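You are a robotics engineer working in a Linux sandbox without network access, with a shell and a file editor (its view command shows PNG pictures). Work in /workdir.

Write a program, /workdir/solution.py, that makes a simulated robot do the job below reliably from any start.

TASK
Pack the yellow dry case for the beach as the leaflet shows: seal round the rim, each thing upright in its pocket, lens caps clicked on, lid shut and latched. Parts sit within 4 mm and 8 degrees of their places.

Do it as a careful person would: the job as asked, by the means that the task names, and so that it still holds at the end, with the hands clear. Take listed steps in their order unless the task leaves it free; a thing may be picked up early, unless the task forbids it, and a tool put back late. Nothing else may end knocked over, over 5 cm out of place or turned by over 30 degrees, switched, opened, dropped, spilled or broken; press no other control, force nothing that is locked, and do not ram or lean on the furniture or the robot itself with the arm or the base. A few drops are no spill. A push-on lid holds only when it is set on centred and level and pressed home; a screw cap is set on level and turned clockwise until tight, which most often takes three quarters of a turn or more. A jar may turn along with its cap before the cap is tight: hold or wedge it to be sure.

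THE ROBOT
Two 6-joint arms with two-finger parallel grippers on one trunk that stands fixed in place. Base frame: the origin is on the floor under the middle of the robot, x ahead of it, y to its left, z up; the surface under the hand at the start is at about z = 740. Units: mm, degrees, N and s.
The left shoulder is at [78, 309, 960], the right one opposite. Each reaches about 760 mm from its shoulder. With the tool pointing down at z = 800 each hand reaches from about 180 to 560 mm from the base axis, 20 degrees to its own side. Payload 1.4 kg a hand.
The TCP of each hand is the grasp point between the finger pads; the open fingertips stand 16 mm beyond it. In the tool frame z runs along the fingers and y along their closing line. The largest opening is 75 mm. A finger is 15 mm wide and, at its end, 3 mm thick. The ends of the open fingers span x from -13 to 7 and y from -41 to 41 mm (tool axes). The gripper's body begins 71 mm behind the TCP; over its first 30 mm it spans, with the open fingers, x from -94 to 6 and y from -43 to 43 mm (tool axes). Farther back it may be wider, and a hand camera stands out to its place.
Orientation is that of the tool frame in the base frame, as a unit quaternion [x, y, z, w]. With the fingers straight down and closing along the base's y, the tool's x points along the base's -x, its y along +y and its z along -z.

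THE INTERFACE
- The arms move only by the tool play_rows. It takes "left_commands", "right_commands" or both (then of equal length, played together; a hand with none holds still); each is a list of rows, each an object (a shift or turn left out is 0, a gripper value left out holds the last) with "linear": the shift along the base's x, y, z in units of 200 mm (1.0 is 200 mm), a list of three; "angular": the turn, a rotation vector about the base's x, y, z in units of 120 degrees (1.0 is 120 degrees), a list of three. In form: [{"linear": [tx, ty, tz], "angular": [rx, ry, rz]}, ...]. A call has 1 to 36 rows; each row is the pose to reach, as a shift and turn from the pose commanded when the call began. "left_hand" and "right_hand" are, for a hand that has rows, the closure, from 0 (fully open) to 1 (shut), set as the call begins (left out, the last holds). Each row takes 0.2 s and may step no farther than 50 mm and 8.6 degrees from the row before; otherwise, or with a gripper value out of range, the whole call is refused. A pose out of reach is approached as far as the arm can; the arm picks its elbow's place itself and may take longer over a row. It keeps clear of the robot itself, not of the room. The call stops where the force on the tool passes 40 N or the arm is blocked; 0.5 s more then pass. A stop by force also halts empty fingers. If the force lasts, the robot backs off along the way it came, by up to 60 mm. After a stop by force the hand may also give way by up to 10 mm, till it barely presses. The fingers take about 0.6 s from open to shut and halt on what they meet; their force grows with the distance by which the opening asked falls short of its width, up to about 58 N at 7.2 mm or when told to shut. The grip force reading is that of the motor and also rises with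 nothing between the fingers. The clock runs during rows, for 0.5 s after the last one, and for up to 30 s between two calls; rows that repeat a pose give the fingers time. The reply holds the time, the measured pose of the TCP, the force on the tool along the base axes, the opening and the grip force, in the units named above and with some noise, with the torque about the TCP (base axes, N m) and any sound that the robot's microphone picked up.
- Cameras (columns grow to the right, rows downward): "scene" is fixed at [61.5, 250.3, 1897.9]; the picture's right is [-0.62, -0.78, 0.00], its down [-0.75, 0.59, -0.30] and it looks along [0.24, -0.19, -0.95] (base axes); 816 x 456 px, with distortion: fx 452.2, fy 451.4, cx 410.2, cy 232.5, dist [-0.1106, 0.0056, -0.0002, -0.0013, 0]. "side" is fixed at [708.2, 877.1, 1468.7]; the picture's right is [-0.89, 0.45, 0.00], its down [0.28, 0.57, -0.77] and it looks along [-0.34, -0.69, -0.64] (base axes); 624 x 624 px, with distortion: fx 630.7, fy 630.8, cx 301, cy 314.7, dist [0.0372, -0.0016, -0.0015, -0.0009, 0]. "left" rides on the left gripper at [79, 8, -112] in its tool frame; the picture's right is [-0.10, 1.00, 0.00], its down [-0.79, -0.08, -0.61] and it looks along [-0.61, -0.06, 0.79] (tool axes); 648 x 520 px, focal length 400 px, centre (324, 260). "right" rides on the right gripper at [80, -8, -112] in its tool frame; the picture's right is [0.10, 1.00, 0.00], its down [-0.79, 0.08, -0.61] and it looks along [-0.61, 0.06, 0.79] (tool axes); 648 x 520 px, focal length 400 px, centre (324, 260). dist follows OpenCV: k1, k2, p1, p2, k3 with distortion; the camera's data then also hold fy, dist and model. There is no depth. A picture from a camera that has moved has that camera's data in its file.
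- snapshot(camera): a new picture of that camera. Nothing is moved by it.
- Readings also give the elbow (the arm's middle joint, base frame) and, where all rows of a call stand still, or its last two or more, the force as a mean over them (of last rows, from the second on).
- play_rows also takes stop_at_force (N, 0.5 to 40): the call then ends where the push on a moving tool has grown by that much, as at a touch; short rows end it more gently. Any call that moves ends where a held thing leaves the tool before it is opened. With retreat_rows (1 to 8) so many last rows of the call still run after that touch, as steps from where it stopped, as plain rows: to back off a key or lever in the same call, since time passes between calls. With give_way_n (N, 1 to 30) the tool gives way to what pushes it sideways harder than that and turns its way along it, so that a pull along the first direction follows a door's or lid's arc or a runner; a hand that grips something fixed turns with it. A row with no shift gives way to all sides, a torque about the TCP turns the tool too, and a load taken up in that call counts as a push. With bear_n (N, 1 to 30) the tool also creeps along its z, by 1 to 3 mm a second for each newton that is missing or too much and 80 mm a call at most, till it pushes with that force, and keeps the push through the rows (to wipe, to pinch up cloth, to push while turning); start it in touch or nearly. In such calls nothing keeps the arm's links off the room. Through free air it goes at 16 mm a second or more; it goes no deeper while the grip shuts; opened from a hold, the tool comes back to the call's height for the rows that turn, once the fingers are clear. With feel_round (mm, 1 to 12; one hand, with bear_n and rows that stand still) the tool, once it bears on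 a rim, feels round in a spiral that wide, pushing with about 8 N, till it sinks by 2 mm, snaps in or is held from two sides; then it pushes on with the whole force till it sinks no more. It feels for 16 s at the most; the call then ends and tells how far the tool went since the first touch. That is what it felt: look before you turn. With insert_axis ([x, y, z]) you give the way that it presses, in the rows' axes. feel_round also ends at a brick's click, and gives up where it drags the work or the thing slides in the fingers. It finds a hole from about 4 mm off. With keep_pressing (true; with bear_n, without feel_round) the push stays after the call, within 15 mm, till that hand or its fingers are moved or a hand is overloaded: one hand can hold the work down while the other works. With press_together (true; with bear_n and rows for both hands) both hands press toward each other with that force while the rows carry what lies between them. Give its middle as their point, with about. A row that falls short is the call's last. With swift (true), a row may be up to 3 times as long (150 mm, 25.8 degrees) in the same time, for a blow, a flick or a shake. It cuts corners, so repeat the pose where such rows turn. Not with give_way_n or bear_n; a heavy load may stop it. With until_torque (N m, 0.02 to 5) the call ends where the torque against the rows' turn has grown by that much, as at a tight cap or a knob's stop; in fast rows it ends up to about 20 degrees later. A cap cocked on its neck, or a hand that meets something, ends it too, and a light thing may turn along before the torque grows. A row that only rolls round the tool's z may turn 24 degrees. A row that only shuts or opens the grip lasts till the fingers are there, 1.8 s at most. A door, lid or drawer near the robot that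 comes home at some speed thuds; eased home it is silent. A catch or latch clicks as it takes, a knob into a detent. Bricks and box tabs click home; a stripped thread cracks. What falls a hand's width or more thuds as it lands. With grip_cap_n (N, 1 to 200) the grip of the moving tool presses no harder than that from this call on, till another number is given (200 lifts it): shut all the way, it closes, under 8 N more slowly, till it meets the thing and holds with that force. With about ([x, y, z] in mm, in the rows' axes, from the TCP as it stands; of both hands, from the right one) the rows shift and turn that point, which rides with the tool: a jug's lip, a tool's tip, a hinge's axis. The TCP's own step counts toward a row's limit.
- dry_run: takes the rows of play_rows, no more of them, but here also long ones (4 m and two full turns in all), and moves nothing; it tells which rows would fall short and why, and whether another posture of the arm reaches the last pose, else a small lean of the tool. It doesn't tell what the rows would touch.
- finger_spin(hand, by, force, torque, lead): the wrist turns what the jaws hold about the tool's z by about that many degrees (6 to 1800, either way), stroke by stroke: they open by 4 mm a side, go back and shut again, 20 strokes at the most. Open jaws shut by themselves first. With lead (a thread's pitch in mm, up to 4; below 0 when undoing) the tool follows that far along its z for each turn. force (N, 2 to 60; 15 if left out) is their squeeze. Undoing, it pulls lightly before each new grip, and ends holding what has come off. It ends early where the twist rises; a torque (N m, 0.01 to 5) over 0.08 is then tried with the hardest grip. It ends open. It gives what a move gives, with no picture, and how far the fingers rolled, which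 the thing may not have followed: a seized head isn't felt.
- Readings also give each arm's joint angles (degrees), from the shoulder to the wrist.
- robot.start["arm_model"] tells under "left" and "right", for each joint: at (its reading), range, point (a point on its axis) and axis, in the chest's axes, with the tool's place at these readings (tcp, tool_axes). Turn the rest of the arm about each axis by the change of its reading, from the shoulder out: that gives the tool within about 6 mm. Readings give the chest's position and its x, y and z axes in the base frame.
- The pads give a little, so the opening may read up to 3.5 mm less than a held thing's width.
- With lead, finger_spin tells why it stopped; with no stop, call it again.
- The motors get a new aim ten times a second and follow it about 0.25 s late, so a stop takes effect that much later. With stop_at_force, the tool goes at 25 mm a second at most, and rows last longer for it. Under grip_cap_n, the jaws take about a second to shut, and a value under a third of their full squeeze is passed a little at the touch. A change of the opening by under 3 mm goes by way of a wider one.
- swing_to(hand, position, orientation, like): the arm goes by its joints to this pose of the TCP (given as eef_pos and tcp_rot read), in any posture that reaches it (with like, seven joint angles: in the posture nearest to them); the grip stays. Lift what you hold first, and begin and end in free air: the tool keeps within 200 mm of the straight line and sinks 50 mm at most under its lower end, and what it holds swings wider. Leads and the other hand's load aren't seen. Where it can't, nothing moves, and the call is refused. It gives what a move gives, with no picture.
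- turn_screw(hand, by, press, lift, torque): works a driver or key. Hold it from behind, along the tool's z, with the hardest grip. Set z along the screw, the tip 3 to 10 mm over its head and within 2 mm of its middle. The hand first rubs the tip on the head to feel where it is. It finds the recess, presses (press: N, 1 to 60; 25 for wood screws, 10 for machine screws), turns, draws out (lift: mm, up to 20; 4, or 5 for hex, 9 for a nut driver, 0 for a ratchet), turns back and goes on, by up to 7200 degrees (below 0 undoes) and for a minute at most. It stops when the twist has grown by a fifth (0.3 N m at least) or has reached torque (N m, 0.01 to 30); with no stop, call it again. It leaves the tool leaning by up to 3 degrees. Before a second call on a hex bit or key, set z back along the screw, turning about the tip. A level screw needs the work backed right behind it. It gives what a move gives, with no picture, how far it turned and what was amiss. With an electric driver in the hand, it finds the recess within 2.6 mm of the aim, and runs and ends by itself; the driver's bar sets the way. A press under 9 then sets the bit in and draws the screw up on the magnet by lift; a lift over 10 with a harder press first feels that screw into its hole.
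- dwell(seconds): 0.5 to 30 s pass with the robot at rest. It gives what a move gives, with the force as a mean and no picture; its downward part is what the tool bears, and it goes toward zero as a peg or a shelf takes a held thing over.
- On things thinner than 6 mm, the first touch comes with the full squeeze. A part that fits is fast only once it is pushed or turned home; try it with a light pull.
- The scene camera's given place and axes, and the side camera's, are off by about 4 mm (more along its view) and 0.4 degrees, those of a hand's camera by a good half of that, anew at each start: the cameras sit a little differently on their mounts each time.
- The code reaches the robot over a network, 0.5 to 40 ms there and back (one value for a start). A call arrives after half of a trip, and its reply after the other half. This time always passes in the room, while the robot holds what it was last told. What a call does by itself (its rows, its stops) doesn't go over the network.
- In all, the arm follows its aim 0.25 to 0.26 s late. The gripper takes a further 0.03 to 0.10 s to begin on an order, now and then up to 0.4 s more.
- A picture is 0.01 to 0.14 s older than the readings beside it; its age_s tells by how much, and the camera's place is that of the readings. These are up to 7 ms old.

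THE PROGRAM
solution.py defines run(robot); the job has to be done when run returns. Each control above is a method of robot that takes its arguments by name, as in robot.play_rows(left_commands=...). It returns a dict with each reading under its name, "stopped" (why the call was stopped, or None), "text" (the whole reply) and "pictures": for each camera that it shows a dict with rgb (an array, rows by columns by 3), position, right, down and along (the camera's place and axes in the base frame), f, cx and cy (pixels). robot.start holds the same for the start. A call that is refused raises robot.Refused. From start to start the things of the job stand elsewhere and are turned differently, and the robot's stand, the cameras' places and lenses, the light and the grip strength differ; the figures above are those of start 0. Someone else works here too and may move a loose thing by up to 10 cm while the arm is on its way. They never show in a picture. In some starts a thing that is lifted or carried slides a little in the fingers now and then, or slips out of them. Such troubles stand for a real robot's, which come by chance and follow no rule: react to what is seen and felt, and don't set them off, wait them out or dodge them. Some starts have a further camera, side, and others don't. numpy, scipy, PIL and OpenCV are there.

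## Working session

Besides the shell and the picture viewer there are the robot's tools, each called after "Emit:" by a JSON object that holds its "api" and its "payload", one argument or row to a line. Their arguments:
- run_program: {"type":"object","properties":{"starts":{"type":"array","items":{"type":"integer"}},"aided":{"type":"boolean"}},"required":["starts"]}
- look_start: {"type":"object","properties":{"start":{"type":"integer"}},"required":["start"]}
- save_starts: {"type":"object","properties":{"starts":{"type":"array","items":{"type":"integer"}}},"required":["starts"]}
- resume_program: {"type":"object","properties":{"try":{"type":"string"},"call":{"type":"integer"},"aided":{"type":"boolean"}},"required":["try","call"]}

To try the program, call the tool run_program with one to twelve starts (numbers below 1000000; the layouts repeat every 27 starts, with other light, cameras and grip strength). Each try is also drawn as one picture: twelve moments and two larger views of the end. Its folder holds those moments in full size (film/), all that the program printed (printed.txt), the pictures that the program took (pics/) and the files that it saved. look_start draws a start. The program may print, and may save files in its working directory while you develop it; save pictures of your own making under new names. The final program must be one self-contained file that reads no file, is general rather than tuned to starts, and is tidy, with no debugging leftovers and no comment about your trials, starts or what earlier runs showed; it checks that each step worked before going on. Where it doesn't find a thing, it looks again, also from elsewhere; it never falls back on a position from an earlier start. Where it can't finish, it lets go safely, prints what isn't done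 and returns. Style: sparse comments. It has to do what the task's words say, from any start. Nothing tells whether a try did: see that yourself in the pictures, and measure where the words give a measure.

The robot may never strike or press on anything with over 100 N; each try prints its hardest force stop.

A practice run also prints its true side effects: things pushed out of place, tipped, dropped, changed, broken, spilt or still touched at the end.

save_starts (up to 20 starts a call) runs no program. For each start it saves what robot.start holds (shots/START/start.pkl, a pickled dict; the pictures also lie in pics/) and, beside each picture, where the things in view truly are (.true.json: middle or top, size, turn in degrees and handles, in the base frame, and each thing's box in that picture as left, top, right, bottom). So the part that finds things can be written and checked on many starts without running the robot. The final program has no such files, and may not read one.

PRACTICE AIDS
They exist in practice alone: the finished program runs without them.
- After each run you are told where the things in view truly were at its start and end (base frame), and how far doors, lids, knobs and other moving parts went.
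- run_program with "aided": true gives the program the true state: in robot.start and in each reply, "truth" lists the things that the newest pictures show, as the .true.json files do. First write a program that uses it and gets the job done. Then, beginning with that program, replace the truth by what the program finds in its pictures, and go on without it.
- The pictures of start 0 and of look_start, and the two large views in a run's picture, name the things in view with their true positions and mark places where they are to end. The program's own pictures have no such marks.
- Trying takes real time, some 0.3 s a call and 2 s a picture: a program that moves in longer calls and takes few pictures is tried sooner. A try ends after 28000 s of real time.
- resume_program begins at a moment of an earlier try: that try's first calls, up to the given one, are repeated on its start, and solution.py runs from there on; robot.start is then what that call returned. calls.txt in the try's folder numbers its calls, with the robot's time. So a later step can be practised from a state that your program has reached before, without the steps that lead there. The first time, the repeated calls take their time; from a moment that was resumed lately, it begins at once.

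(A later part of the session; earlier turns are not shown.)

```bash
cd /workdir; cat src/f_world.py | tail -n +331
```

```text
            tilts = (0.3, 0.3) if radius or bedded is not None else (5, 0.3) if sunk else (3, 3)
            spin = 0 if shape.is_round and abs(T[2, 2]) > 0.9 else 250 / shape.size.max()
            level = shift(*Thing(thing.name, T).foot) @ rot(2, yaw_of(T))
            return self.fit_thing(view, thing, T, screens, (2, 2, 1.2, *tilts, spin), level)

        fits = [(score + fit.quality, fit) for score, T in found[:3] for fit in [refined(T)]]
        merit, fit = max(fits, key=lambda f: f[0], default=(0, None))
        NOTE("spot", name=thing.name, radius=radius, merit=round(merit, 2), fit=fit)
        return (merit, fit.T) if fit and fit.quality > 0.45 else (0, None)

    def spot(self, view, thing, radius=0, arm=None, least=1.22):
        """The thing's pose in this view; None if it is not there, or if what is there may as well be another."""
        screens = self.screens_near(thing, radius, arm)
        merit, T = self.match(view, thing, radius, screens)
        if merit > least and radius and thing.name in LOOK_ALIKES:
            rivals = [Thing(name, T) for name in LOOK_ALIKES if name != thing.name]
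            least = max(self.match(view, rival, 0, screens)[0] for rival in rivals) + 0.1
        return T if merit > least else None

    def slot_of(self, thing):
        """The thing's pose in the stand's frame if it stands in a slot of its kind, or else None."""
        lies = inv(self.find("stand").T) @ thing.T
        for name, x, y in STAND_SLOTS:
            if name == thing.name and norm(lies[:2, 3] - (x, y)) < 25 and lean_of(lies) < 25 and self.sunk(thing) > 4:
                return flat(x, y, yaw_of(lies) - wrap(yaw_of(lies), 180), STAND_FLOOR_Z)
        return None

    def spot_in_slot(self, view, thing, slot, arm):
        """Seen edge-on, a thing in the stand is placed by the stand; its own edges only tell how it leans."""
        stand = self.find("stand")
        source, spread = shape_source(view, BARE_STAND, self.screens(arm, [stand])), np.array([3, 3, 1.5, 0.4, 0.4, 1.5])
        starts = [Fit([source], flat(*stand.T[:2, 3], yaw_of(stand.T)), spread * wide).T for wide in (1, (4, 4, 3, 1, 1, 2))]
        fit = max((Fit([source], T, spread) for T in starts), key=lambda f: f.quality)
        NOTE("slot", d=log6(inv(stand.T) @ fit.T), fit=fit)
        if fit.quality < 0.5:
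            return None
        self.put(stand, fit.T)
        T, screens = fit.T @ slot, self.screens(arm, [thing])
        fits = [self.fit_thing(view, thing, T @ rot(0, lean), screens, (0.1, 0.7, 0.1, 4, 0.1, 0.5), T) for lean in (0, -10, 10)]
        fit = max(fits, key=lambda f: f.quality + 0.15 * (f is fits[0]))
        NOTE("spot", name=thing.name, fit=fit)
        return fit.T if fit.quality > 0.35 else None

    def likeness(self, view, thing, screens):
        """How much the picture looks like the thing, just where it is."""
        shape, foot = thing.shape, thing.foot
        found = search(view, shape, foot[:2], 3, [shift(*-foot) @ thing.T], fine_grain(view, thing), screens, foot[2],
                       self.ground(thing), BYE)
        return found[0][0] if found else 0.2

    def guesses(self, view, thing, radius, screens):
        """Poses for a thing that may lie any way up on the table, the stand or the case, the best first."""
        shape, point, grain = thing.shape, thing.centre, fine_grain(view, thing)
        found = []
        for z, ground in [(TABLE_Z, GREY)] + [top for body, *top in self.shelves() if body.distance(point) < radius]:
            above = screens if z == TABLE_Z else self.above_shelves(screens)
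            found += [(score + 0.08 * (abs(rest[2, :3]).max() > 0.99), T) for rest in shape.tumbles(30)
                      for score, T in search(view, shape, point[:2], radius, turns_for(shape, grain, rest), grain, above, z, ground, BYE)
                      if T[0, 3] > self.front_x and self.surface(Thing(thing.name, T).centre)[0] == z]
        return [T for _, T in sorted(found, key=lambda f: -f[0])[:10]]

    def weigh(self, view, thing, T, screens, eye, depth):
        """Refines a guessed pose, most freely along the ray from the eye; gives its merit and the new pose."""
        guess = Thing(thing.name, T)
        ray = guess.centre - eye
        pivot = shift(*guess.centre) @ rot(2, np.arctan2(ray[1], ray[0]) / RAD) @ rot(1, np.arccos(ray[2] / norm(ray)) / RAD)
        screens = screens if self.surface(guess.centre)[0] == TABLE_Z else self.above_shelves(screens)
        fit = self.fit_thing(view, thing, T, screens, np.r_[2.3, 2.3, depth, np.full(3, min(400 / thing.shape.size[0], 6))], pivot)
        merit = self.likeness(view, Thing(thing.name, fit.T), screens) + fit.quality * min(fit.count / 30, 1)
        twins = [solid_planes(t.solids()[0]) for t in self.loose + self.packed() if t.name == thing.name and t is not thing]
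        points = (thing.balls(fit.T)[:, :3] + Thing(thing.name, fit.T).centre) / 2
        borrowed = hidden(1.3 * points - 0.3 * view.eye, view.eye, twins).mean()
        return merit - self.oddness(thing, fit.T) - 0.3 * borrowed, fit.T

    def spot_fallen(self, view, thing, radius, arm, hints=()):
        """The pose of a thing that may lie anyhow, tested and ranged by a second view; None if it is not there."""
        screens = [s for s in self.screens(arm, [thing]) if s.distance(thing.centre) < radius + 330]
        poses = self.guesses(view, thing, radius, screens) + [T for T in hints if norm(T[:2, 3] - thing.centre[:2]) < radius]
        firsts = sorted((self.weigh(view, thing, T, screens, view.eye, 5) for T in poses), key=lambda f: -f[0])
        firsts = [(merit, T) for k, (merit, T) in enumerate(firsts)
                  if merit > 0.8 and (k < 5 or any(thing.is_alike(T, hint) for hint in hints))]
        NOTE("guess", name=thing.name, merits=np.array([100 * f[0] for f in firsts]))
        if not firsts:
            return None
        second = self.look_at(Thing(thing.name, firsts[0][1]).centre, 250, [thing], [view], arm)[1]
        self.follow_case(arm, second, thing)
        both = [(first + merit, T) for first, guess in firsts for merit, T in [self.weigh(second, thing, guess, screens, view.eye, 10)]]
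        both = [(merit + 0.3 * any(thing.is_alike(T, hint) for hint in hints), T) for merit, T in both]
        merit, T = max(both, key=lambda f: f[0])
        laid = self.bedded(thing.name, T, 18)
        if laid is not None:
            (leaning, _), (lying, laid) = (self.match(second, Thing(thing.name, pose), 0, screens) for pose in (T, laid))
            T = laid if lying > max(leaning - 0.15, 1) else T
        bedded = self.bedded(thing.name, T)
        NOTE("fallen", name=thing.name, merits=np.array([100 * f[0] for f in both]), at=Thing(thing.name, T).centre, up=T[2, :3], bedded=bedded is not None)
        return None if merit < 2.2 else T if bedded is None else bedded

    def oddness(self, thing, T):
        """What speaks against a pose: it leans, stands on its head, hangs in the air, or runs into something solid."""
        hollows = [Thing(name, self.case @ shift(x, y, z)) for name, x, y, z in set(POCKETS) - set(self.filled)]
        hollows += [Thing(name, self.find("stand").T @ shift(x, y, STAND_FLOOR_Z)) for name, x, y in STAND_SLOTS]
        balls, solids = thing.balls(T), self.fixtures([thing])
        outside = clearance(balls[:, None], [hollow.solids()[0] for hollow in hollows]) > 4
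        room = clearance(balls[:, None], solids)
        misfit = max(room.min() - 6, -room[outside].min(initial=0) - 6, 0)
        return min(misfit / 20, 0.4) + 0.15 * (outside.all() and self.bedded(thing.name, T) is None) + 0.1 * (T[2, 2] < -0.5)

    def is_vacant(self, thing, T):
        """Whether the thing could stand at T without running into another."""
        but = [t for t in self.loose if t is thing or not t.is_sure] + self.riders(thing)
        balls = thing.balls(T)
        if thing.name != "seal":
            plan = np.vstack([balls, balls.mean(0)]) * (1, 1, 0, 0)
            balls = np.vstack([plan + (0, 0, TABLE_Z + z, 0) for z in (7, min(thing.shape.height, 35))])
        return T[0, 3] > self.front_x and clearance(balls[None], self.fixtures(but, lid=False)[4:])[0] > -5

    def find(self, name):
        return next((thing for thing in self.loose if thing.name == name), None)

    def put(self, thing, T):
        """Takes note of a new pose; what stands in the stand goes with it."""
        for rider in self.riders(thing):
            rider.T = T @ inv(thing.T) @ rider.T
        thing.T, thing.is_sure = T, True
        self.wall_y = min(self.wall_y, T[1, 3] - 235)

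    def check_others(self, view, arm, but=None):
        """Follows the things that stand in plain view, in case one has been moved."""
        for thing in self.loose:
            ray = thing.centre - view.eye
            if thing is but or not self.stands_free(thing) or norm(ray) > 480 or ray[2] > -0.5 * norm(ray):
                continue
            if view.sees(thing.balls(thing.T)[:, :3] + UP, self.screens(arm, [thing] + self.riders(thing))).mean() > 0.8:
                for radius in (0, 115) if thing.is_sure else (25,):
                    T = self.spot(view, thing, radius, arm)
                    if T is not None:
                        self.put(thing, flat(*T[:2, 3], yaw_of(T)))
                        break

    def look_at(self, point, distance, but=(), earlier=(), arm=None):
        """A picture of the point from another side than the earlier ones; a thing is looked at aslant."""
        arm = arm or min(self.arms, key=lambda a: norm(point - a.base[:3, 3]))
        self.park(self.other(arm))
        poses = self.vantages(arm, point, (distance, distance + 50), but=but)
        eyes = (poses @ arm.mount)[:, :2, 3]
        apart = np.minimum(0.6 * distance, 2 * norm(eyes - point[:2], axis=1) + distance * (not but))
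        for view in earlier:
            apart = np.minimum(apart, norm(eyes - view.eye[:2], axis=1))
        arm.travel(poses[apart.argmax()], self.solids(arm), 75)
        return arm, arm.look()

    def leads(self, view, thing):
        """Likely upright poses of the thing anywhere on the table in the scene picture."""
        shape, grain = thing.shape, 5 if thing.shape.is_large else 3.2
        screens = self.screens(but=[t for t in self.loose if t is thing or not t.is_sure] + self.riders(thing))
        found = sweep(view, shape, (self.front_x, -560), (860, 920), 370, turns_for(shape, grain), grain, screens)
        return [f for f in found[:10] if self.is_vacant(thing, f[1])]

    def changes(self, thing):
        """Places where the scene picture has changed by about the thing's size, the likeliest first."""
        before, now = self.scene, self.view_scene()
        old, new = (cv2.GaussianBlur(view.tones, (0, 0), 0.8) for view in (before, now))
        change = np.maximum(new - cv2.dilate(old, None), cv2.erode(old, None) - new).max(2)
        x, y = np.mgrid[self.front_x - 20:900:4, -620:960:4]
        points = np.dstack([x, y, TABLE_Z + 15 + 0 * x])
        for body, z, _ in self.shelves():
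            points[body.distance(points) < 0, 2] = z + 12
        seen = now.sees(points.reshape(-1, 3), self.solids()[len(self.fixtures()):]).reshape(x.shape)
        change = np.clip(View.sample(change, now.project(points)) / 0.12 - 0.5, 0, 1) * seen
        change = cv2.GaussianBlur(change, (0, 0), thing.shape.size.max() / 10)
        peaks = (change >= cv2.dilate(change, np.ones((15, 15)))) & (change > max(0.25 * change.max(), 0.02))
        odds = change[peaks] / (1 + 3 * (norm(points[peaks, :2] - thing.origin, axis=1) < 15))
        NOTE("changes", at=points[peaks][np.argsort(-odds)[:4], :2].tolist(), odds=np.sort(100 * odds)[::-1][:4])
        return points[peaks][np.argsort(-odds)[:3]]

    def blind_spots(self, count):
        """Middles of the largest patches near the things that the scene camera does not see."""
        x, y = np.mgrid[self.front_x + 40:760:20, -500:850:20].reshape(2, -1)
        points = np.c_[x, y, TABLE_Z + 8 + 0 * x]
        points = points[clearance(np.c_[points, 0 * x][:, None], self.fixtures()[1:]) > 20]
        points = points[~self.scene.sees(points, self.screens())]
        weight = sum(np.exp(-norm(points - thing.centre, axis=1) / 100) for thing in self.loose) + np.full(len(points), 0.02)
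        near, spots = norm(points[:, None] - points, axis=2) < 110, []
        while len(spots) < count and weight.any():
            k = (near @ weight).argmax()
            spots.append(points[k])
            weight[near[k]] = 0
        return spots

    def likely_places(self, thing):
        """Points to look for a thing at, each with a radius: where the scene camera suggests, and at last everywhere."""
        last = [] if thing.T is None else [(thing.centre, 125)]
        if thing.is_sure:
            changes = [(point, 25 + 0.4 * thing.shape.size.max()) for point in self.changes(thing)]
            yield from changes + last + changes + [(apply(self.case, (0, 0, FOAM_Z)), 140)]
        yield from ((T[:3, 3], 70) for score, T in self.leads(self.view_scene(), thing)[:4] if score > 0.55)
        yield from last + [(point, 130) for point in self.blind_spots(3)]
        yield from ((T[:3, 3], 70) for _, T in self.leads(self.view_scene(-1), thing)[:3])
        yield from (((x, y, TABLE_Z), 130) for x in range(self.front_x + 90, 760, 190) for y in range(-420, 800, 200))

    def seek(self, thing, hints=()):
        """Finds a thing that is not where it was thought to be; the hints are poses that it may well have."""
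        last, views, stands = thing.T, [], thing.name == "stand" or not thing.is_sure
        riders = [(rider, inv(last) @ rider.T) for rider in self.riders(thing)]
        self.loose = [t for t in self.loose if t not in dict(riders)]
        for point, radius in self.likely_places(thing):
            thing.T = flat(*point[:2], 0, max(point[2] - thing.shape.height / 2, TABLE_Z))
            with suppress(Setback):
                arm, view = self.look_at(thing.centre, 400 if thing.name == "seal" else 290, [thing], views)
                views.append(view)
                self.follow_case(arm, view, thing)
                T = self.spot(view, thing, radius, arm, 1.3 if stands else 1.6)
                if T is None and not stands:
                    T = self.spot_fallen(view, thing, radius, arm, hints)
                    T = self.spot(view, thing, radius, arm, 1.3) if T is None else T
                if T is not None:
                    self.put(thing, T)
                    thing.may_be_upended |= lean_of(T) > 40
                    for rider, seat in riders:
                        rider.T = T @ seat
                        self.loose.append(rider)
                    self.check_others(view, arm, thing)
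                    return
        raise Setback("the %s is not to be found" % thing.name)

    def place_roughly(self):
        """Shares out the scene picture's best matches among the things; gives those that got none."""
        names = ["stand"] + [place[0] for place in PLACES if SHAPES[place[0]].turn != 360]
        found = sorted(((score + (name in names[:2]), name, T) for name in set(names)
                        for score, T in self.leads(self.scene, Thing(name, None))), key=lambda f: -f[0])
        for _, name, T in found:
            if name in names and self.is_vacant(Thing(name, T), T):
                names.remove(name)
                self.loose.append(Thing(name, T))
        return [Thing(name, None) for name in names]

    def survey(self):
        self.find_furniture()
        unplaced, before = self.place_roughly(), self.case
        for arm in self.arms:
            self.park(self.other(arm))
            self.calibrate(arm)
        self.scene_error = self.case @ inv(before)
        if self.leaflet is not None:
            self.leaflet = self.scene_error @ self.leaflet
        for thing in self.loose:
            thing.T, thing.is_sure = self.scene_error @ thing.T, False
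        doubtful = sorted(self.loose, key=lambda t: (t.name != "stand", t.T[1, 3]))
        for thing in doubtful:
            if not thing.is_sure:
                arm, view = self.look_at(thing.centre, 400 if thing.name == "seal" else 330, [thing])
                T = self.spot(view, thing, 25, arm)
                if T is not None:
                    self.put(thing, flat(*T[:2, 3], yaw_of(T)))
                    self.fill_stand(thing)
                self.check_others(view, arm, thing)
        self.loose = [thing for thing in self.loose if thing.is_sure]
        for thing in [t for t in doubtful if not t.is_sure] + unplaced:
            self.seek(thing)
            self.loose.append(thing)
            self.fill_stand(thing)

    def fill_stand(self, thing):
        if thing.name == "stand":
            self.loose += [Thing(name, thing.T @ shift(x, y, STAND_FLOOR_Z)) for name, x, y in STAND_SLOTS]
```

```bash
cd /workdir; cat src/g_grasp.py
```

```text
# ---------------------------------------------------------------- choosing grasps

# How far (lean, twist) the pads may be off a thing's faces; closing then draws it into line.
SQUARE = [(0, 0)]
SKEWS = (SQUARE, [(lean, twist) for lean in (0, -4, 4, -8, 8) for twist in (0, -12, 12)],
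         [(lean, twist) for lean in (0, -12, 12, -16, 16, -20, 20) for twist in (0, -12, 12, -24, 24)])
PASS_COST, LID_COST = 4.0, 8.0


def way_out(poses, distance, upward=1.0):
    """The poses drawn back along the fingers and, by that weight, upward."""
    out = np.multiply(UP, upward) - poses[..., :3, 2]
    moved = poses.copy()
    moved[..., :3, 3] += distance * out / norm(out, axis=-1, keepdims=True)
    return moved


def dipped(x, y, z, yaw, tilt):
    """The tool pose whose fingertips reach down to z."""
    return tool((x, y, z + max(16 * np.cos(tilt * RAD) + a * np.sin(tilt * RAD) for a in (7, -6))), yaw, tilt)


def tipped(x, y, z, tilt):
    """The same with the fingertips, rather than the TCP, over x and y."""
    return dipped(x - 11 * np.sin(tilt * RAD), y, z, 0, tilt)


def columns(rows):
    return tuple(np.array(column) for column in zip(*rows))


def clears_palm(name, grasp):
    return Thing(name, None).balls(inv(grasp))[:, 2].min() > -46


def seal_grasps():
    rows = []
    for tilt, side in itertools.product(range(-20, 66, 5), (-1, 1)):
        for face, wall, stations in ((0, 89.8, (-105, -70, -35, 0, 40, 80)), (90, 132.9, (-64, -46, -28, 28, 55))):
            rows += [(rot(2, face) @ tipped(along, side * wall, 4.5, tilt), 6, 0, (tilt / 32) ** 2 + ((along + 30) / 45) ** 2)
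                     for along in stations]
    return columns(rows)


@lru_cache
def top_grasps(name, lean=0):
    """Tool poses in the thing's frame, its extent across and along the pads, and a cost."""
    if name == "seal":
        return seal_grasps()
    shape, rows = SHAPES[name], []
    faces = (0, 90) if name in ("battery", "card reader") else (0, 180) if shape.turn == 360 else (0,)
    depths = (-5.5,) if "cap" in name else (10, 6) if "lens" in name else (-2, -6) if name == "card" else (8, 2, -4)
    pivot = shift(z=shape.height * (0.3 if shape.turn == 360 else 0.7))
    for face, (rank, depth), tilt in itertools.product(faces, enumerate(depths), range(-45, 76, 5)):
        length, width = shape.size[:2][::-1 if face == 90 else 1]
        for along in (0, -15, -30, -45, 20) if length > 60 else (0,):
            G = dipped(along, 0, shape.height - depth - 16, 0, tilt)
            if abs(along) < length / 2 - 5 and clears_palm(name, rot(2, face) @ G):
                cost = (tilt / 32) ** 2 + 0.5 * rank ** 2 + (along / 22) ** 2 + 0.3 * (width > length)
                spread = 2 * (shape.height - pivot[2, 3]) * np.sin(abs(lean) * RAD)
                rows.append((rot(2, face) @ pivot @ rot(0, lean) @ inv(pivot) @ G, width + spread, length, cost))
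    return columns(rows)


@lru_cache
def all_grasps(name):
    """Tool poses, widths and costs of the grasps from every side."""
    shape, rows = SHAPES[name], []
    for rest, face, tilt in itertools.product(shape.rests, (0, 90, 180, 270), range(-30, 46, 15)):
        back = inv(rot(2, face) @ rest)
        length, width, height = shape.size @ abs(back[:3, :3])
        if width > 67 or (shape.is_round and abs(back[0, 1]) < 0.5):
            continue
        is_rolling = shape.is_round and abs(back[2, 0]) > 0.5
        depths = [height / 2 + 7] if is_rolling else sorted({min(depth, height - 1.2) for depth in (11, 20)})
        reach = 0 if shape.is_round and not is_rolling else max(0.4 * length - 4, 0)
        for depth, along in itertools.product(depths, sorted({-reach, 0, reach})):
            G = back @ tipped(along, 0, height - depth, tilt)
            cost = (tilt / 60) ** 2 + (along / 40) ** 2 + 8 / depth
            if clears_palm(name, G):
                rows += [(rot(2, turn) @ G, width, cost) for turn in range(0, 180 if shape.is_round else 1, 30)]
    return columns(rows)


def pose_costs(arm, poses, openings, solids, rise, upward=1.0, enough=7.0, leaves=True):
    """What it costs to work at each pose and to leave it; infinite where the arm cannot."""
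    openings = np.broadcast_to(openings, len(poses))
    stations = [poses, way_out(poses, 20, upward), way_out(poses, HOVER, upward), shift(z=rise) @ poses][:4 if leaves else 1]
    free = np.min([arm.slack(P) for P in stations], 0)
    room = np.where(free > 2.5, enough, -1.0)
    for P, opening in itertools.product(stations, np.unique(openings)):
        k = np.flatnonzero((room > 0.5) & (openings == opening))
        if len(k):
            room[k] = np.minimum(room[k], arm.room(P[k], opening, solids, None, enough))
    cost = (np.maximum(14 - free, 0) / 8) ** 3 + ((enough - room) / 5.5) ** 2
    return np.where((room > 0.5) & (openings < 80), cost, np.inf)


def cheapest(costs, count):
    order = np.argsort(costs)[:count]
    return order[np.isfinite(costs[order])]


class Hold:
    """A hand's grasp of a thing: the tool's pose in the thing's frame, and the same before the fingers close.

    The goal is where this grasp puts the thing; the meeting is where it takes the thing from the other hand.
    """

    def __init__(self, arm, thing, grasp, width, cost, goal=None):
        self.arm, self.thing, self.width, self.cost, self.goal = arm, thing, width, cost, goal
        self.grasp = self.reach = grasp
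        self.opening = min(width + 14, 75)
        self.meeting, self.lid_plan, self.first_grasp, self.views = None, None, None, []

    @property
    def is_held(self):
        return self.first_grasp is not None and max(self.width - 5, 0.5) < self.arm.opening < self.width + 5

    @property
    def load(self):
        return self.thing.balls(inv(self.grasp))

    @property
    def pose(self):
        return self.arm.pose @ inv(self.grasp)


class Access:
    """For each top grasp of a thing at T: the arm's cheapest tool pose, the opening it needs, and the cost."""

    def __init__(self, arm, thing, T, solids, spare, rise, skews=SQUARE):
        self.arm, self.thing, self.T = arm, thing, T
        self.grasps, self.widths = top_grasps(thing.name)[:2]
        self.cost = np.full(len(self.grasps), np.inf)
        self.poses, self.openings = np.zeros_like(self.grasps), np.zeros(len(self.grasps))
        turn = thing.shape.turn
        for (lean, twist), upward in itertools.product(skews, (1.0,) if skews is SQUARE else (1.0, 0.0)):
            if twist and turn != 180:
                continue
            G, width, length, cost = top_grasps(thing.name, lean)
            poses = T @ rot(2, np.arange(0, 360, turn or 15) + twist)[:, None] @ G
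            opening = width + spare + length * np.sin(abs(twist) * RAD)
            costs = pose_costs(arm, poses.reshape(-1, 4, 4), np.tile(opening, len(poses)), solids, rise, upward)
            costs = costs.reshape(len(poses), -1) + cost / 2 + 0.6 * abs(lean) + 0.15 * abs(twist) + thing.misgivings(poses)
            k = np.flatnonzero(costs.min(0) < self.cost)
            self.cost[k], self.openings[k], self.poses[k] = costs.min(0)[k], opening[k], poses[costs.argmin(0)[k], k]

    def taking(self, k, give=None):
        hold = Hold(self.arm, self.thing, self.grasps[k], self.widths[k], self.cost[k])
        hold.reach, hold.opening = inv(self.T) @ self.poses[k], min(self.openings[k], 75)
        if give:
            hold.goal, hold.cost = give.poses[k] @ inv(hold.grasp), hold.cost + give.cost[k]
        return hold

    def givings(self):
        turns = rot(2, np.arange(0, 360, self.thing.shape.turn or 30))
        return [Hold(self.arm, self.thing, G, self.widths[k], self.cost[k], self.poses[k] @ inv(G))
                for k in self.varied(40) for G in turns @ self.grasps[k]]

    def varied(self, count):
        """The cheapest grasps, leaving out those that are much like a cheaper one."""
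        kept = []
        for k in cheapest(self.cost, 400):
            if len(kept) < count and all(norm(gap(self.grasps[k], self.grasps[j])) > 12 for j in kept):
                kept.append(k)
        return kept


def lying_holds(world, thing, arms, solids):
    grasps, widths, costs = all_grasps(thing.name)
    poses = thing.T @ grasps
    k = np.flatnonzero(poses[:, 2, 2] < -0.3)
    holds = []
    for arm in arms:
        total = costs[k] + thing.misgivings(poses[k]) + 2 + 2 * poses[k, 2, 2]
        total += pose_costs(arm, poses[k], widths[k] + 10, solids, world.sunk(thing) + 6)
        holds += [Hold(arm, thing, grasps[k[j]], widths[k[j]], total[j]) for j in cheapest(total, 10)]
    for hold in holds:
        hold.opening = min(hold.width + 10, 75)
    return holds


def pass_costs(hold, options):
    """What it costs each of the other hand's holds to take over; infinite where the grippers are in each other's way."""
    grasps = inv(hold.grasp) @ np.array([option.grasp for option in options])
    widths = np.array([option.width for option in options])
    solids = hand_solids(np.eye(4), hold.width)
    room = np.where(grasps[:, 2, 2] < 0.4, 14.0, -1.0)
    stations = [(grasps @ shift(z=-d), 14) for d in (0, 20, 45)] + [(shift(z=d) @ grasps, 0) for d in (0, 20, 45)]
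    for (P, spare), width in itertools.product(stations, np.unique(widths)):
        k = np.flatnonzero((room > 3) & (widths == width))
        room[k] = np.minimum(room[k], clearance(moved_balls(P[k], hand_balls(width + spare)), solids, 14.0))
    return np.where(room > 3, [option.cost for option in options] + ((14 - room) / 6) ** 2 + PASS_COST, np.inf)


def plan_meeting(world, hold, onward):
    """A pose, low and if possible beside the case, in which the thing can change hands; or None."""
    solids = world.fixtures([hold.thing])
    turns = np.tile(np.eye(4), (3000, 1, 1))
    turns[:, :3, :3] = Rotation.random(len(turns), random_state=0).as_matrix()
    across = turns[:, 1] @ (hold.grasp - onward.grasp)[:, 2] * SIGN[hold.arm.hand]
    turns = turns[np.argsort(-across)[:500]] @ shift(z=-hold.thing.shape.height / 2)
    T = np.vstack([shift(x, y, TABLE_Z + z) @ turns for x in (300, 380, 460) for y in (-160, -80, 0, 80, 160)
                   for z in (110, 160, 220)])
    stations = [(h, T @ h.grasp @ shift(z=-d)) for h in (hold, onward) for d in (0, HOVER)]
    free = np.min([h.arm.slack(P) for h, P in stations], 0)
    cost = (np.maximum(20 - free, 0) / 8) ** 2 + (T[:, 2, 3] + np.maximum(world.front_x + 115 - T[:, 0, 3], 0)) / 60
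    cost -= np.minimum(norm(T[:, :2, 3] - world.case[:2, 3], axis=1), 220) / 100
    k = cheapest(np.where(free > 8, cost, np.inf), 600)
    for h, P in stations:
        k = k[h.arm.room(P[k], h.opening, solids, h.load) > 22]
    for j in k[:40]:
        giver = hold.arm.solids(stations[0][1][j], hold.width)
        balls = arm_balls(onward.arm.base, [ik(onward.arm.base, P[j]) for _, P in stations[2:]], onward.opening)
        if min(clearance(balls, giver[:3]).min(), clearance(balls[:, -13:], giver).min()) > 18:
            return T[j]
    return None


def outlook(holds, givings):
    """A guess at what is still to pay after each of one hand's holds: less if the other hand can take it straight home."""
    others = [giving for giving in givings if giving.arm is not holds[0].arm]
    detour = min(giving.cost + PASS_COST * (3.5 if giving in others else 2.5) for giving in givings)
    own = np.array([hold.cost for hold in holds])
    return np.min([own + detour] + [pass_costs(g, holds) + g.cost for g in others[::len(others) // 8 + 1]], 0) - own


def plan_passes(world, firsts, gives, limit=np.inf):
    """The cheapest run of holds that starts with one of the first and ends at the goal; or None."""
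    thing, order, queue = gives[0].thing, itertools.count(), []
    givings = [giving for give in gives for giving in give.givings()]

    @lru_cache
    def go_betweens(arm):
        holds = [Hold(arm, thing, *row) for row in zip(*all_grasps(thing.name))]
        return holds, outlook(holds, givings)

    def extend(chain, options, to_come):
        costs = chain[-1].cost + pass_costs(chain[-1], options)
        for k in cheapest(costs + to_come, 4):
            onward = copy(options[k])
            onward.cost = costs[k]
            heapq.heappush(queue, (costs[k] + to_come[k] - 1.5 * len(chain), next(order), chain + [onward], False))
            to_come[k] += 0.5

    for arm in world.arms if givings else ():
        holds = [hold for hold in firsts if hold.arm is arm]
        if holds:
            queue += [(hold.cost + cost, next(order), [hold], False) for hold, cost in zip(holds, outlook(holds, givings))]
    queue = sorted(queue)[:16]
    for _ in range(90):
        if not queue or queue[0][0] >= limit:
            break
        hope, _, chain, is_detour = heapq.heappop(queue)
        hold, other = chain[-1], world.other(chain[-1].arm)
        if is_detour:
            extend(chain, *go_betweens(other))
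            continue
        if len(chain) > 1:
            hold.meeting = plan_meeting(world, *chain[-2:])
            if hold.meeting is None:
                continue
            if hold.goal is not None:
                return chain
        lasts = [giving for giving in givings if giving.arm is other]
        if lasts:
            extend(chain, lasts, np.zeros(len(lasts)))
        heapq.heappush(queue, (hope + 0.1, next(order), chain, True))
    return None


def plan_gives(world, thing, place):
    name, x, y, z = place
    goal = world.case @ shift(x, y, LIP_Z - DEPTHS[name] if name == "seal" else z)
    for skews in (SQUARE, [(-3, 0), (3, 0)]):
        gives = [Access(arm, thing, goal, world.fixtures([thing]), 4, DEPTHS[name] + 6, skews) for arm in world.arms]
        if min(give.cost.min() for give in gives) < np.inf:
            break
    return gives


def plan_holds(world, gives, arms, solids):
    """The holds, hand after hand, that bring a thing to its place if one of the arms takes it; or None."""
    thing, chain, limit = gives[0].thing, None, np.inf
    for skews in SKEWS if lean_of(thing.T) < 40 else ():
        takes = [Access(arm, thing, thing.T, solids, 12, world.sunk(thing) + 6, skews) for arm in arms]
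        for hold in [take.taking(k, give) for take in takes for give in gives if give.arm is take.arm
                     for k in cheapest(take.cost + give.cost, 1)]:
            if hold.cost - PASS_COST < limit:
                chain, limit = [hold], hold.cost - PASS_COST
        if thing.name != "seal" and limit > PASS_COST:
            passes = plan_passes(world, [take.taking(k) for take in takes for k in take.varied(60)], gives, limit)
            if passes and passes[-1].cost < limit + 1.5:
                chain, limit = passes, passes[-1].cost - 1.5
        if limit < 2.2 * PASS_COST:
            break
    return chain if chain or thing.name == "seal" else plan_passes(world, lying_holds(world, thing, arms, solids), gives)


def plan_rests(world, hold):
    """Poses in which the held thing can be left, the best first: as it stood, or on a roomy patch of the table."""
    arm, thing = hold.arm, hold.thing
    solids = world.solids(arm, [thing])
    T = np.array([flat(x, y, yaw) @ rest for x in range(world.front_x + 100, 620, 50) for y in range(-400, 600, 50)
                  for yaw in range(0, 360, 30) for rest in thing.shape.rests if (rest @ hold.grasp)[2, 2] < -0.3])
    room = clearance(moved_balls(T, thing.balls(np.eye(4))), solids[1:], 60.0)
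    cost = np.where(room > 10, norm(T[:, :3, 3] - thing.T[:3, 3], axis=1) / 150 - room / 15 - 2 * T[:, 2, 2], np.inf)
    T, cost = np.vstack([[thing.T], T]), np.r_[-10 if lean_of(thing.T) < 15 else np.inf, cost]
    k = cheapest(np.where(arm.slack(T @ hold.grasp) > 2.5, cost, np.inf), 400)
    cost = cost[k] + pose_costs(arm, shift(z=2) @ T[k] @ hold.grasp, hold.width + 8, solids, 8)
    return T[k[cheapest(cost, 4)]]
```

```bash
cd /workdir; cat src/h_pack.py
```

```text
# ---------------------------------------------------------------- taking and setting down

# Offsets, along and across the pads, at which a thing is tried on its pocket.
PROBES = [(-0.6, 0), (-3, 0), (2, 0), (-1, 1.6), (-1, -1.6), (-6, 0), (5, 0)]


def view_tool(view):
    return view.T @ inv(view.mount)


def close_on(hold, T, dip=0):
    """Brings the open fingers round the thing, which is at T, and grips it."""
    arm, grip = hold.arm, T @ hold.reach
    if not arm.creep(gap(arm.pose, grip), 7):
        arm.settle(grip, 0.8, 2)
    NOTE("at grip", miss=gap(arm.pose, grip))
    if norm(gap(arm.pose, grip)[:3]) > 5:
        raise Setback("the fingers met something at the %s" % hold.thing.name)
    if dip:
        arm.creep((0, 0, -dip), 1.5)
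    slid = gap(inv(hold.reach), inv(arm.pose) @ T) * (1, 0, 1, 0, 1, 0)
    arm.grip(0, 5)
    hold.grasp = hold.first_grasp = inv(nudged(inv(hold.grasp), slid))
    NOTE("gripped", width=arm.opening, slid=slid, force=arm.state[arm.hand + "_grip_force"])
    check_grip(hold)


def find_again(world, thing):
    """Looks for the stand if the thing was in it, and for the thing itself unless the stand has been moved."""
    was, stand = thing.T, world.find("stand")
    if thing in world.riders(stand):
        world.seek(stand)
    if norm(gap(was, thing.T)) < 8:
        world.seek(thing, [was])


def take(world, hold):
    """Looks at the thing from above its grasp, grips it and lifts it clear."""
    arm, thing = hold.arm, hold.thing
    planned = thing.T
    thing.failed_grips.append(planned @ hold.reach)
    wide = min(hold.opening + 25, 75)
    hover = arm.retreat(planned @ hold.reach, world.solids(arm), hold.opening)
    if arm.room(hover, wide, world.solids(arm))[0] < 8:
        wide = hold.opening
    arm.travel(hover, world.solids(arm), wide)
    view = arm.look()
    slot = world.slot_of(thing)
    T = world.spot(view, thing, 0, arm) if slot is None else world.spot_in_slot(view, thing, slot, arm)
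    if T is None and world.stands_free(thing):
        T = world.spot(view, thing, 40, arm)
    if T is None:
        raise Missing("the %s is not where it was" % thing.name)
    world.check_others(view, arm, thing)
    turn = yaw_of(inv(T) @ planned)
    world.put(thing, T @ rot(2, turn - wrap(turn, thing.shape.turn or 1)))
    grip, others = thing.T @ hold.reach, world.solids(arm, [thing])
    above = nudged(grip, gap(planned @ hold.reach, hover) * 0.75)
    room = arm.room(np.array([above, grip]), hold.opening, others).min()
    if norm(gap(planned, thing.T)) > 25 or room < -2.5 or arm.slack(grip) < 1.2:
        NOTE("elsewhere", d=gap(planned, thing.T), room=round(room, 1), slack=round(float(arm.slack(grip)), 1))
        raise Setback("the %s needs another grasp" % thing.name)
    arm.move(above, 8, hold.opening)
    arm.settle(above, 4, 1)
    close_on(hold, thing.T, 4 * (thing.centre[2] - thing.foot[2] < 3))
    thing.failed_grips.pop()
    if thing.name == "phone":
        world.find("stand").shape = BARE_STAND
    lifted = shift(z=world.sunk(thing) + 6) @ grip
    arm.move(lifted, 4, hold=0)
    check_grip(hold)
    arm.move(arm.retreat(lifted, others, hold.width, hold.load, 35), 10)
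    check_grip(hold)
    fit_held(world, hold, arm.look())


def take_behind_lid(world, hold):
    """Takes the thing while the other hand holds the lid up, and waits aside while the lid is laid back."""
    arm, helper, lid = hold.arm, world.other(hold.arm), Flap(world)
    poses = lid.grab(helper, *hold.lid_plan)
    try:
        if not lid.follow(helper, poses):
            raise Setback("the lid does not come up")
        take(world, hold)
    finally:
        with suppress(Setback):
            if hold.is_held:
                aside = fk(arm.base, (0, -15, 95, 80, 0, ik(arm.base, arm.pose)[5]))
                arm.travel(aside, world.solids(arm, [hold.thing]), load=hold.load, pace=30)
            else:
                back_off(world, arm, hold.opening)
                world.park(arm)
        lid.follow(helper, poses[::-1])
        lid.release(helper)
        lid.angle = LID_OPEN
        world.park(helper)


def check_grip(hold):
    if not hold.is_held:
        raise Setback("the %s is not in the fingers" % hold.thing.name)


def fit_held(world, hold, view):
    """Finds how the thing sits between the pads: from the last three pictures or, if it has slid, from this one."""
    thing, pads, first = hold.thing, shift(z=10), inv(hold.first_grasp)
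    is_seal = thing.name == "seal"
    near, far = (1.7, 0.45, 1.5, 0.6, 1.3, 0.4), (4, 0.4, 4, 0.6, 8, 0.4)
    if is_seal:
        near, far = (1.5, 0.2, 1, 1, 1, 0.5), (4, 0.3, 3, 6, 6, 1)
    source = shape_source(view, thing.shape, world.screens(hold.arm, [thing]), view_tool(view), GREY if is_seal else None)
    hold.views = hold.views[-2:] * (not is_seal) + [source]
    fit = Fit(hold.views, first, near, pads)
    kept, slid = Fit([source], fit.T, np.multiply(near, 0.1), pads), Fit([source], first, far, pads)
    NOTE("held", name=thing.name, kept=round(kept.quality, 2), slid=round(slid.quality, 2), d=fit.step @ fit.basis, wide=(slid.step @ slid.basis)[::2], fit=fit)
    if slid.quality * min(slid.count / max(kept.count, 1), 1) > max(kept.quality + 0.22, 0.6):
        NOTE("SLID", name=thing.name, fit=slid)
        fit, hold.views = slid, [source]
    hold.grasp = inv(fit.T)


def look_in_case(world, hold):
    """One picture that shows both the held thing and the case; gives the case's pose."""
    arm, thing = hold.arm, hold.thing
    view = arm.look()
    fit_held(world, hold, view)
    fit = world.fit_case(view, Thing(thing.name, hold.pose).solids(), [thing])
    return world.correct(arm, copy(view), fit) if fit else world.case


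def aligned(hold, goal):
    """The tool pose that puts the thing at the goal; a round one keeps the turn it has."""
    if hold.thing.shape.is_round:
        goal = goal @ rot(2, yaw_of(inv(goal) @ hold.pose))
    return goal @ hold.grasp


def back_off(world, arm, opening):
    arm.relax()
    arm.grip(opening, 4)
    arm.move(arm.retreat(arm.pose, world.solids(arm), arm.asked + 3), 7)


def let_go(world, hold, spare=4.0):
    hold.thing.T, hold.first_grasp = hold.pose, None
    back_off(world, hold.arm, max(hold.width, hold.arm.opening) + spare)


def is_upended(view, name, T, screens):
    """Whether the marks show that the thing is the other way up than T has it; None if neither end is in view."""
    a, b = TOP_MARKS[name]
    x, y = np.mgrid[-a:a:0.4, -b:b:0.4]
    for side, z in ((1, SHAPES[name].height), (-1, 0)):
        patch = apply(T, np.dstack([x, y, z + 0 * x]))
        ray = apply(inv(T), view.eye) - (0, 0, z)
        if side * ray[2] > 0.35 * norm(ray) and view.sees(patch.reshape(-1, 3), screens).all():
            image = cv2.GaussianBlur(View.sample(view.image, view.project(patch)).sum(2), (0, 0), 1)
            marks = [cv2.morphologyEx(image, kind, np.ones((11, 11))) for kind in (cv2.MORPH_TOPHAT, cv2.MORPH_BLACKHAT)]
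            NOTE("ends", name=name, side=side, marks=round(float(np.max(marks) / np.median(image)), 2))
            return (np.max(marks) > 0.22 * np.median(image)) == (side < 0)
    return None


def pass_on(world, hold, onward):
    """Holds the thing out; the other hand looks at it and takes it over, unless it proves to be upside down."""
    giver, taker, thing = hold.arm, onward.arm, hold.thing
    world.park(taker)
    giver.travel(onward.meeting @ hold.grasp, world.solids(giver, [thing]), load=hold.load, pace=30)
    check_grip(hold)
    fit_held(world, hold, giver.look())
    held = Thing(thing.name, hold.pose)
    solids = world.fixtures([thing]) + giver.solids(giver.pose, hold.width)
    taker.travel(held.T @ onward.grasp @ shift(z=-HOVER), solids + held.solids(), onward.opening, pace=30)
    check_grip(hold)
    view = taker.look()
    fit = Fit([shape_source(view, thing.shape, solids[1:], ground=None)], held.T, (3.5, 3.5, 5, 0.7, 0.7, 0.7), shift(*held.centre))
    NOTE("meet", name=thing.name, d=fit.step @ fit.basis, fit=fit)
    seen = fit.T if fit.quality > 0.5 else held.T
    if thing.may_be_upended and thing.name in TOP_MARKS:
        upended = is_upended(view, thing.name, seen, solids[1:])
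        thing.may_be_upended = upended is None
        if upended:
            hold.grasp = hold.first_grasp = shift(z=thing.shape.height) @ rot(0, 180) @ hold.grasp
            hold.views = []
            taker.travel(taker.park_pose(), solids + held.solids())
            return False
    taker.move(seen @ onward.grasp @ shift(z=-0.75 * HOVER), 8)
    close_on(onward, seen)
    hold.first_grasp = None
    giver.grip(hold.width + 8, 5)
    giver.move(giver.pose @ shift(z=-HOVER), 7)
    check_grip(onward)
    solids = world.fixtures([thing]) + taker.solids(taker.pose, onward.width)
    giver.travel(giver.park_pose(), solids + held.solids())
    check_grip(onward)
    fit_held(world, onward, taker.look())
    return True


def set_down(world, hold):
    """Leaves the thing in a safe place. With no way there it lets go as low as it can, and gives False."""
    arm, thing = hold.arm, hold.thing
    solids = world.solids(arm, [thing])
    for rest in plan_rests(world, hold):
        rise = world.sunk(Thing(thing.name, rest)) + 5
        above = shift(z=rise) @ rest @ hold.grasp
        with suppress(Setback):
            arm.travel(arm.retreat(above, solids, hold.width, hold.load, 25), solids, load=hold.load, pace=30)
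            arm.move(above, 8)
            arm.settle(above, 0.5, 2)
            arm.sway((0, 0, -rise - 4), 0.6, 14)
            check_grip(hold)
            let_go(world, hold, 10)
            thing.T = rest
            return True
        if not hold.is_held:
            return False
    poses = np.array([shift(z=-d) @ arm.pose for d in range(0, 500, 3)])
    room = arm.room(poses, hold.width, solids, hold.load)
    arm.move(poses[np.argmax((room < 2) | (arm.slack(poses) < 2))], 6)
    let_go(world, hold, 10)
    return False


def bring_over(world, hold, mouth):
    """Carries the thing to a little above the mouth, a pose in the case's frame."""
    arm = hold.arm
    solids = world.solids(arm, [hold.thing])

    def merit(rise):
        T = shift(z=rise) @ world.case @ mouth @ hold.grasp
        room = arm.room(T, hold.width, solids, hold.load)[0]
        return min(room, 16) + 10 * min(arm.slack(T), 3)

    rise = max(range(8, 50, 4), key=merit)
    arm.travel(shift(z=rise) @ world.case @ mouth @ hold.grasp, solids, load=hold.load, pace=30)
    check_grip(hold)
    seen = look_in_case(world, hold) @ mouth
    arm.settle(aligned(hold, shift(z=rise) @ seen), 2, 1)
    arm.settle(aligned(hold, shift(z=6) @ seen), 1, 1)


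def press_home(arm, step, clicks, most):
    """Presses step by step until a click is heard or the command leads the arm by that much."""
    for _ in range(9):
        if arm.clicks > clicks or norm(gap(arm.read, arm.command)[:3]) > most or arm.creep(step, 2):
            break
        NOTE("press", lead=gap(arm.read, arm.command), f=arm.force)
    return arm.clicks > clicks


def try_mouth(hold, mouth, offset, feels):
    """Lowers the thing into the mouth, or feels round for it, and on home; lifts it again and gives False if it sticks."""
    arm, depth = hold.arm, DEPTHS[hold.thing.name]

    def sunk():
        check_grip(hold)
        return -(inv(mouth) @ hold.pose)[2, 3]

    aside = shift(*apply(rot(2, yaw_of(arm.pose @ rot(2, -90))), (*offset[::-1], 0)))
    arm.settle(aside @ aligned(hold, shift(z=3) @ mouth), 0.4, 3)
    NOTE("over", off=log6(inv(mouth) @ hold.pose), lead=gap(arm.read, arm.command))
    above, clicks = arm.command, arm.clicks
    check_grip(hold)
    if feels:
        arm.play([arm.command] * 3, bear_n=3, feel_round=4, insert_axis=[0, 0, -1])
        arm.command = arm.read
    else:
        arm.sway((0, 0, -9.5), 1.2, 24)
    NOTE("down", feels=feels, off=log6(inv(mouth) @ hold.pose), lead=gap(arm.read, arm.command))
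    if "cap" in hold.thing.name:
        if sunk() > 1.5 and press_home(arm, (0, 0, -4), clicks, 14):
            return True
    elif sunk() > 3:
        if sunk() < depth - 4:
            arm.sway((0, 0, -6), 0.8, 10)
        if sunk() > 7:
            arm.sway((0, 0, sunk() - depth - 3), 0.6, 12)
            NOTE("home", off=log6(inv(mouth) @ hold.pose), lead=gap(arm.read, arm.command))
            if sunk() > depth - 4:
                return True
    arm.play(arm.line(shift(z=3) @ above, 3))
    arm.command = arm.read if feels else arm.command
    arm.sync()
    return False


def insert(world, hold):
    """Lines the thing up over its pocket, or a cap over its lens, and puts it home."""
    arm = hold.arm
    place = inv(world.case) @ hold.goal @ shift(z=DEPTHS[hold.thing.name])
    for k, offset in enumerate(PROBES):
        if k:
            arm.creep((0, 0, 6), 4, hold=0)
            hold.views = []
        bring_over(world, hold, place)
        mouth = look_in_case(world, hold) @ place
        if any(try_mouth(hold, mouth, offset, feels) for feels in (False, True)):
            let_go(world, hold)
            return
    raise Setback("the %s does not go in" % hold.thing.name)


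def lay_seal(world, hold):
    """Starts the seal over the rim, its far side first, as deep as the inner finger allows, and lets it slide down."""
    arm = hold.arm
    place = inv(world.case) @ hold.goal @ shift(z=DEPTHS["seal"])
    bring_over(world, hold, place)
    for height in (4, 2.5):
        mouth = look_in_case(world, hold) @ place
        arm.settle(aligned(hold, shift(z=height) @ mouth), 0.25)
        NOTE("over", off=log6(inv(mouth) @ hold.pose), lead=gap(arm.read, arm.command))
    arm.sway((0, 0, -8), 0.8, 30, 0.3)
    for _ in range(3):
        NOTE("down", off=log6(inv(mouth) @ hold.pose), lead=gap(arm.read, arm.command))
        miss = gap(arm.pose, aligned(hold, mouth))
        if miss[2] < 3 and hold.is_held:
            arm.sway(miss * (1, 1, 0, 0, 0, 1), 2, 24, 0.6)
    let_go(world, hold, 10)


def seat_seal(world, seal):
    """Takes the seal by the tab at its higher end and works that end down."""
    lies = inv(world.case) @ seal.T
    place = flat(0, 0, yaw_of(lies) - wrap(yaw_of(lies), 180), LEDGE_Z)
    solids = world.fixtures([seal]) + Thing("seal", world.case @ place).solids()[:4]
    end, yaw, tilt = np.mgrid[-150:151:300, 0:181:180, -30:46:5].reshape(3, -1)
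    grasps = np.array([dipped(x, 0, 4, *turn) for x, *turn in zip(end - 11 * np.sin(tilt * RAD) * np.cos(yaw * RAD), yaw, tilt)])
    costs = np.array([pose_costs(arm, world.case @ place @ grasps, np.full(len(grasps), 29), solids, 20)
                      for arm in world.arms]) + (tilt / 32) ** 2 - end * lies[2, 0]
    which, k = np.unravel_index(costs.argmin(), costs.shape)
    if not np.isfinite(costs.min()):
        raise Setback("no hand gets at the seal's tabs")
    arm, grasp = world.arms[which], grasps[k]
    NOTE("plan", name="tab", hand=arm.hand, end=end[k], tilt=tilt[k], lies=log6(inv(place) @ lies))
    world.park(world.other(arm))
    arm.travel(arm.retreat(seal.T @ grasp, world.solids(arm), 29), world.solids(arm), 29)
    view = arm.look()
    fit = world.fit_case(view)
    case = world.correct(arm, view, fit) if fit else world.case
    arm.move(case @ lies @ grasp, 7)
    arm.settle(case @ lies @ grasp, 0.8, 2)
    arm.grip(13, 5)
    home = case @ place @ grasp
    high = gap(home, arm.pose)[2]
    arm.settle(shift(z=high) @ home, 0.4, 2)
    arm.sway((0, 0, -high - 4), 2, 35, 0.5)
    NOTE("down", off=gap(home, arm.pose), lead=gap(arm.read, arm.command))
    back_off(world, arm, 29)


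def is_seated(world, arm, thing, place):
    """Looks whether the thing sits right down in its place, a pose in the case's frame, and notes where it is."""
    is_seal, views, seen = thing.name == "seal", [], []
    play, allowed = ((0.5, 0.5, 0.1, 0.1, 0.1, 0.2), 3) if is_seal else ((1, 0.8, 0.6, 4, 2, 0.7), 10)
    thing.T = world.case @ place
    for attempt in range(2 if is_seal else 4):
        if is_seal:
            view, case = world.view_case(apply(place, (0, 0, 15)), arm)
        else:
            view = world.look_at(thing.centre, 250, [thing], views, arm)[1] if attempt else arm.look()
            fit = world.fit_case(view, doubt=1.5)
            case = fit.T if fit else world.case
        views.append(view)
        # A pocket's rim could pass for the foot of a thing that stands on the foam.
        rim = [Solid(case, (-LIP[0], -LIP[1], 0), (*LIP, FOAM_Z + 3))] * (not is_seal)
        source = shape_source(view, thing.shape, world.screens(arm, [thing]) + rim, ground=FOAM if is_seal else None)
        fits = [Fit([source], case @ shift(z=rise) @ place, spread) for rise, spread in (
            (0, play), (6, (1, 1, 5, 2, 2, 0.7)), (16, (2, 2, 5, 2, 2, 1)))]
        best = max(fits, key=lambda f: f.quality + (0.12 if is_seal else 0.3) * (f is fits[0]))
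        high = (thing.balls(inv(case) @ best.T) - thing.balls(place))[:, 2].max()
        NOTE("inspect", name=thing.name, qs=np.array([100 * f.quality for f in fits]), high=round(high, 1), fit=best)
        if best.quality > 0.45:
            if high < allowed:
                return True
            seen.append((best.quality, world.case @ inv(case) @ best.T))
    thing.T = max(seen, key=lambda s: s[0], default=(0, thing.T))[1]
    return False


def plans_with_lid(world, gives):
    """Runs of holds in which one hand takes the thing while the other keeps the lid upright."""
    thing, lid = gives[0].thing, Flap(world)
    for helper in world.arms:
        cost, yaw, angles, tilts = lid.plan(helper, LID_UPRIGHT)
        if np.isfinite(cost):
            solids = world.fixtures([thing], lid=False) + lid_solids(world.case @ lid_frame(LID_UPRIGHT + 5))
            solids += helper.solids(lid.tool(LID_UPRIGHT, yaw, tilts[-1]), lid.width)
            chain = plan_holds(world, gives, [world.other(helper)], solids)
            if chain:
                chain[0].lid_plan = yaw, angles, tilts
                chain[-1].cost += LID_COST
                yield chain


def choose_holds(world, place):
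    """The cheapest run of holds for a thing of the place's kind; one that lies in the case goes first."""
    things = [thing for thing in world.loose if thing.name == place[0]]
    things = [thing for thing in things if world.surface(thing.centre)[1] == FOAM] or things
    options = [plan_gives(world, thing, place) for thing in things]
    chains = list(filter(None, (plan_holds(world, gives, world.arms, world.fixtures([gives[0].thing])) for gives in options)))
    for gives in options:
        if not any(chain[-1].cost < LID_COST + 3 for chain in chains):
            chains += plans_with_lid(world, gives)
    return min(chains, key=lambda chain: chain[-1].cost, default=None), things[0]


def recover(world, holds):
    """Frees the hands after a setback, and finds the thing again if it has got away."""
    thing, is_lost = holds[0].thing, any(hold.first_grasp is not None for hold in holds)
    hints = [thing.T] + [hold.goal for hold in holds if hold.goal is not None]
    for hold in sorted(holds[-2:], key=lambda h: h.is_held):
        if hold.is_held:
            with suppress(Setback):
                world.park(world.other(hold.arm))
            hold.arm.move(shift(z=30) @ hold.arm.pose, 5)
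            is_lost = not set_down(world, hold)
        if hold.first_grasp is not None:
            thing.T = hold.pose
            thing.T = shift(z=min(world.surface(thing.centre)[0] - thing.foot[2], 0)) @ thing.T
        back_off(world, hold.arm, hold.opening)
    NOTE("ck", world=world)
    if is_lost:
        was = thing.T
        world.seek(thing, hints)
        if thing.name == "phone" and thing.T[:3, 0] @ was[:3, 0] < 0 and lean_of(thing.T) > 40:
            # The phone's two long edges look alike, but in toppling it keeps its heading.
            thing.T = thing.T @ shift(z=thing.shape.height) @ rot(1, 180)


def carry(world, holds, place):
    """Passes the held thing from hand to hand until one can put it in; the holds are added to the list."""
    for _ in range(7):
        if holds[-1].goal is not None:
            return (lay_seal if place[0] == "seal" else insert)(world, holds[-1])
        chain = plan_passes(world, holds[-1:], plan_gives(world, holds[0].thing, place))
        if not chain:
            break
        holds.append(chain[1])
        if not pass_on(world, *chain[:2]):
            holds.pop()
    raise Setback("the %s cannot change hands" % place[0])


def pack(world, place):
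    """Brings one thing to its place and sees that it sits there."""
    doubts = 0
    for _ in range(12):
        chain, thing = choose_holds(world, place)
        if not chain:
            doubts += 1
            if doubts > 2:
                raise Setback("no hand can bring the %s to its place" % place[0])
            NOTE("SETBACK", why="no plan")
            find_again(world, thing)
            continue
        thing, holds = chain[0].thing, chain[:1]
        world.scene, thing.origin = world.view_scene(), thing.centre[:2]
        NOTE("plan", name=thing.name, hand=chain[0].arm.hand, cost=round(chain[-1].cost, 1), passes=len(chain) - 1, tilt=round(180 - lean_of(chain[0].grasp)))
        try:
            (take_behind_lid if holds[0].lid_plan else take)(world, holds[0])
            carry(world, holds, place)
        except Missing:
            NOTE("SETBACK", why="missing")
            find_again(world, thing)
            continue
        except Setback as trouble:
            NOTE("SETBACK", why=str(trouble))
            recover(world, holds)
            continue
        arm, seat = holds[-1].arm, flat(*place[1:3], yaw_of(inv(world.case) @ holds[-1].goal), place[3])
        is_home = is_seated(world, arm, thing, seat)
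        for _ in range(3 * (thing.name == "seal")):
            if not is_home:
                seat_seal(world, thing)
                is_home = is_seated(world, arm, thing, seat)
        if is_home:
            world.loose.remove(thing)
            world.filled.append(place)
            NOTE("ck", world=world)
            return
    raise Setback("the %s does not stay in its place" % place[0])
```

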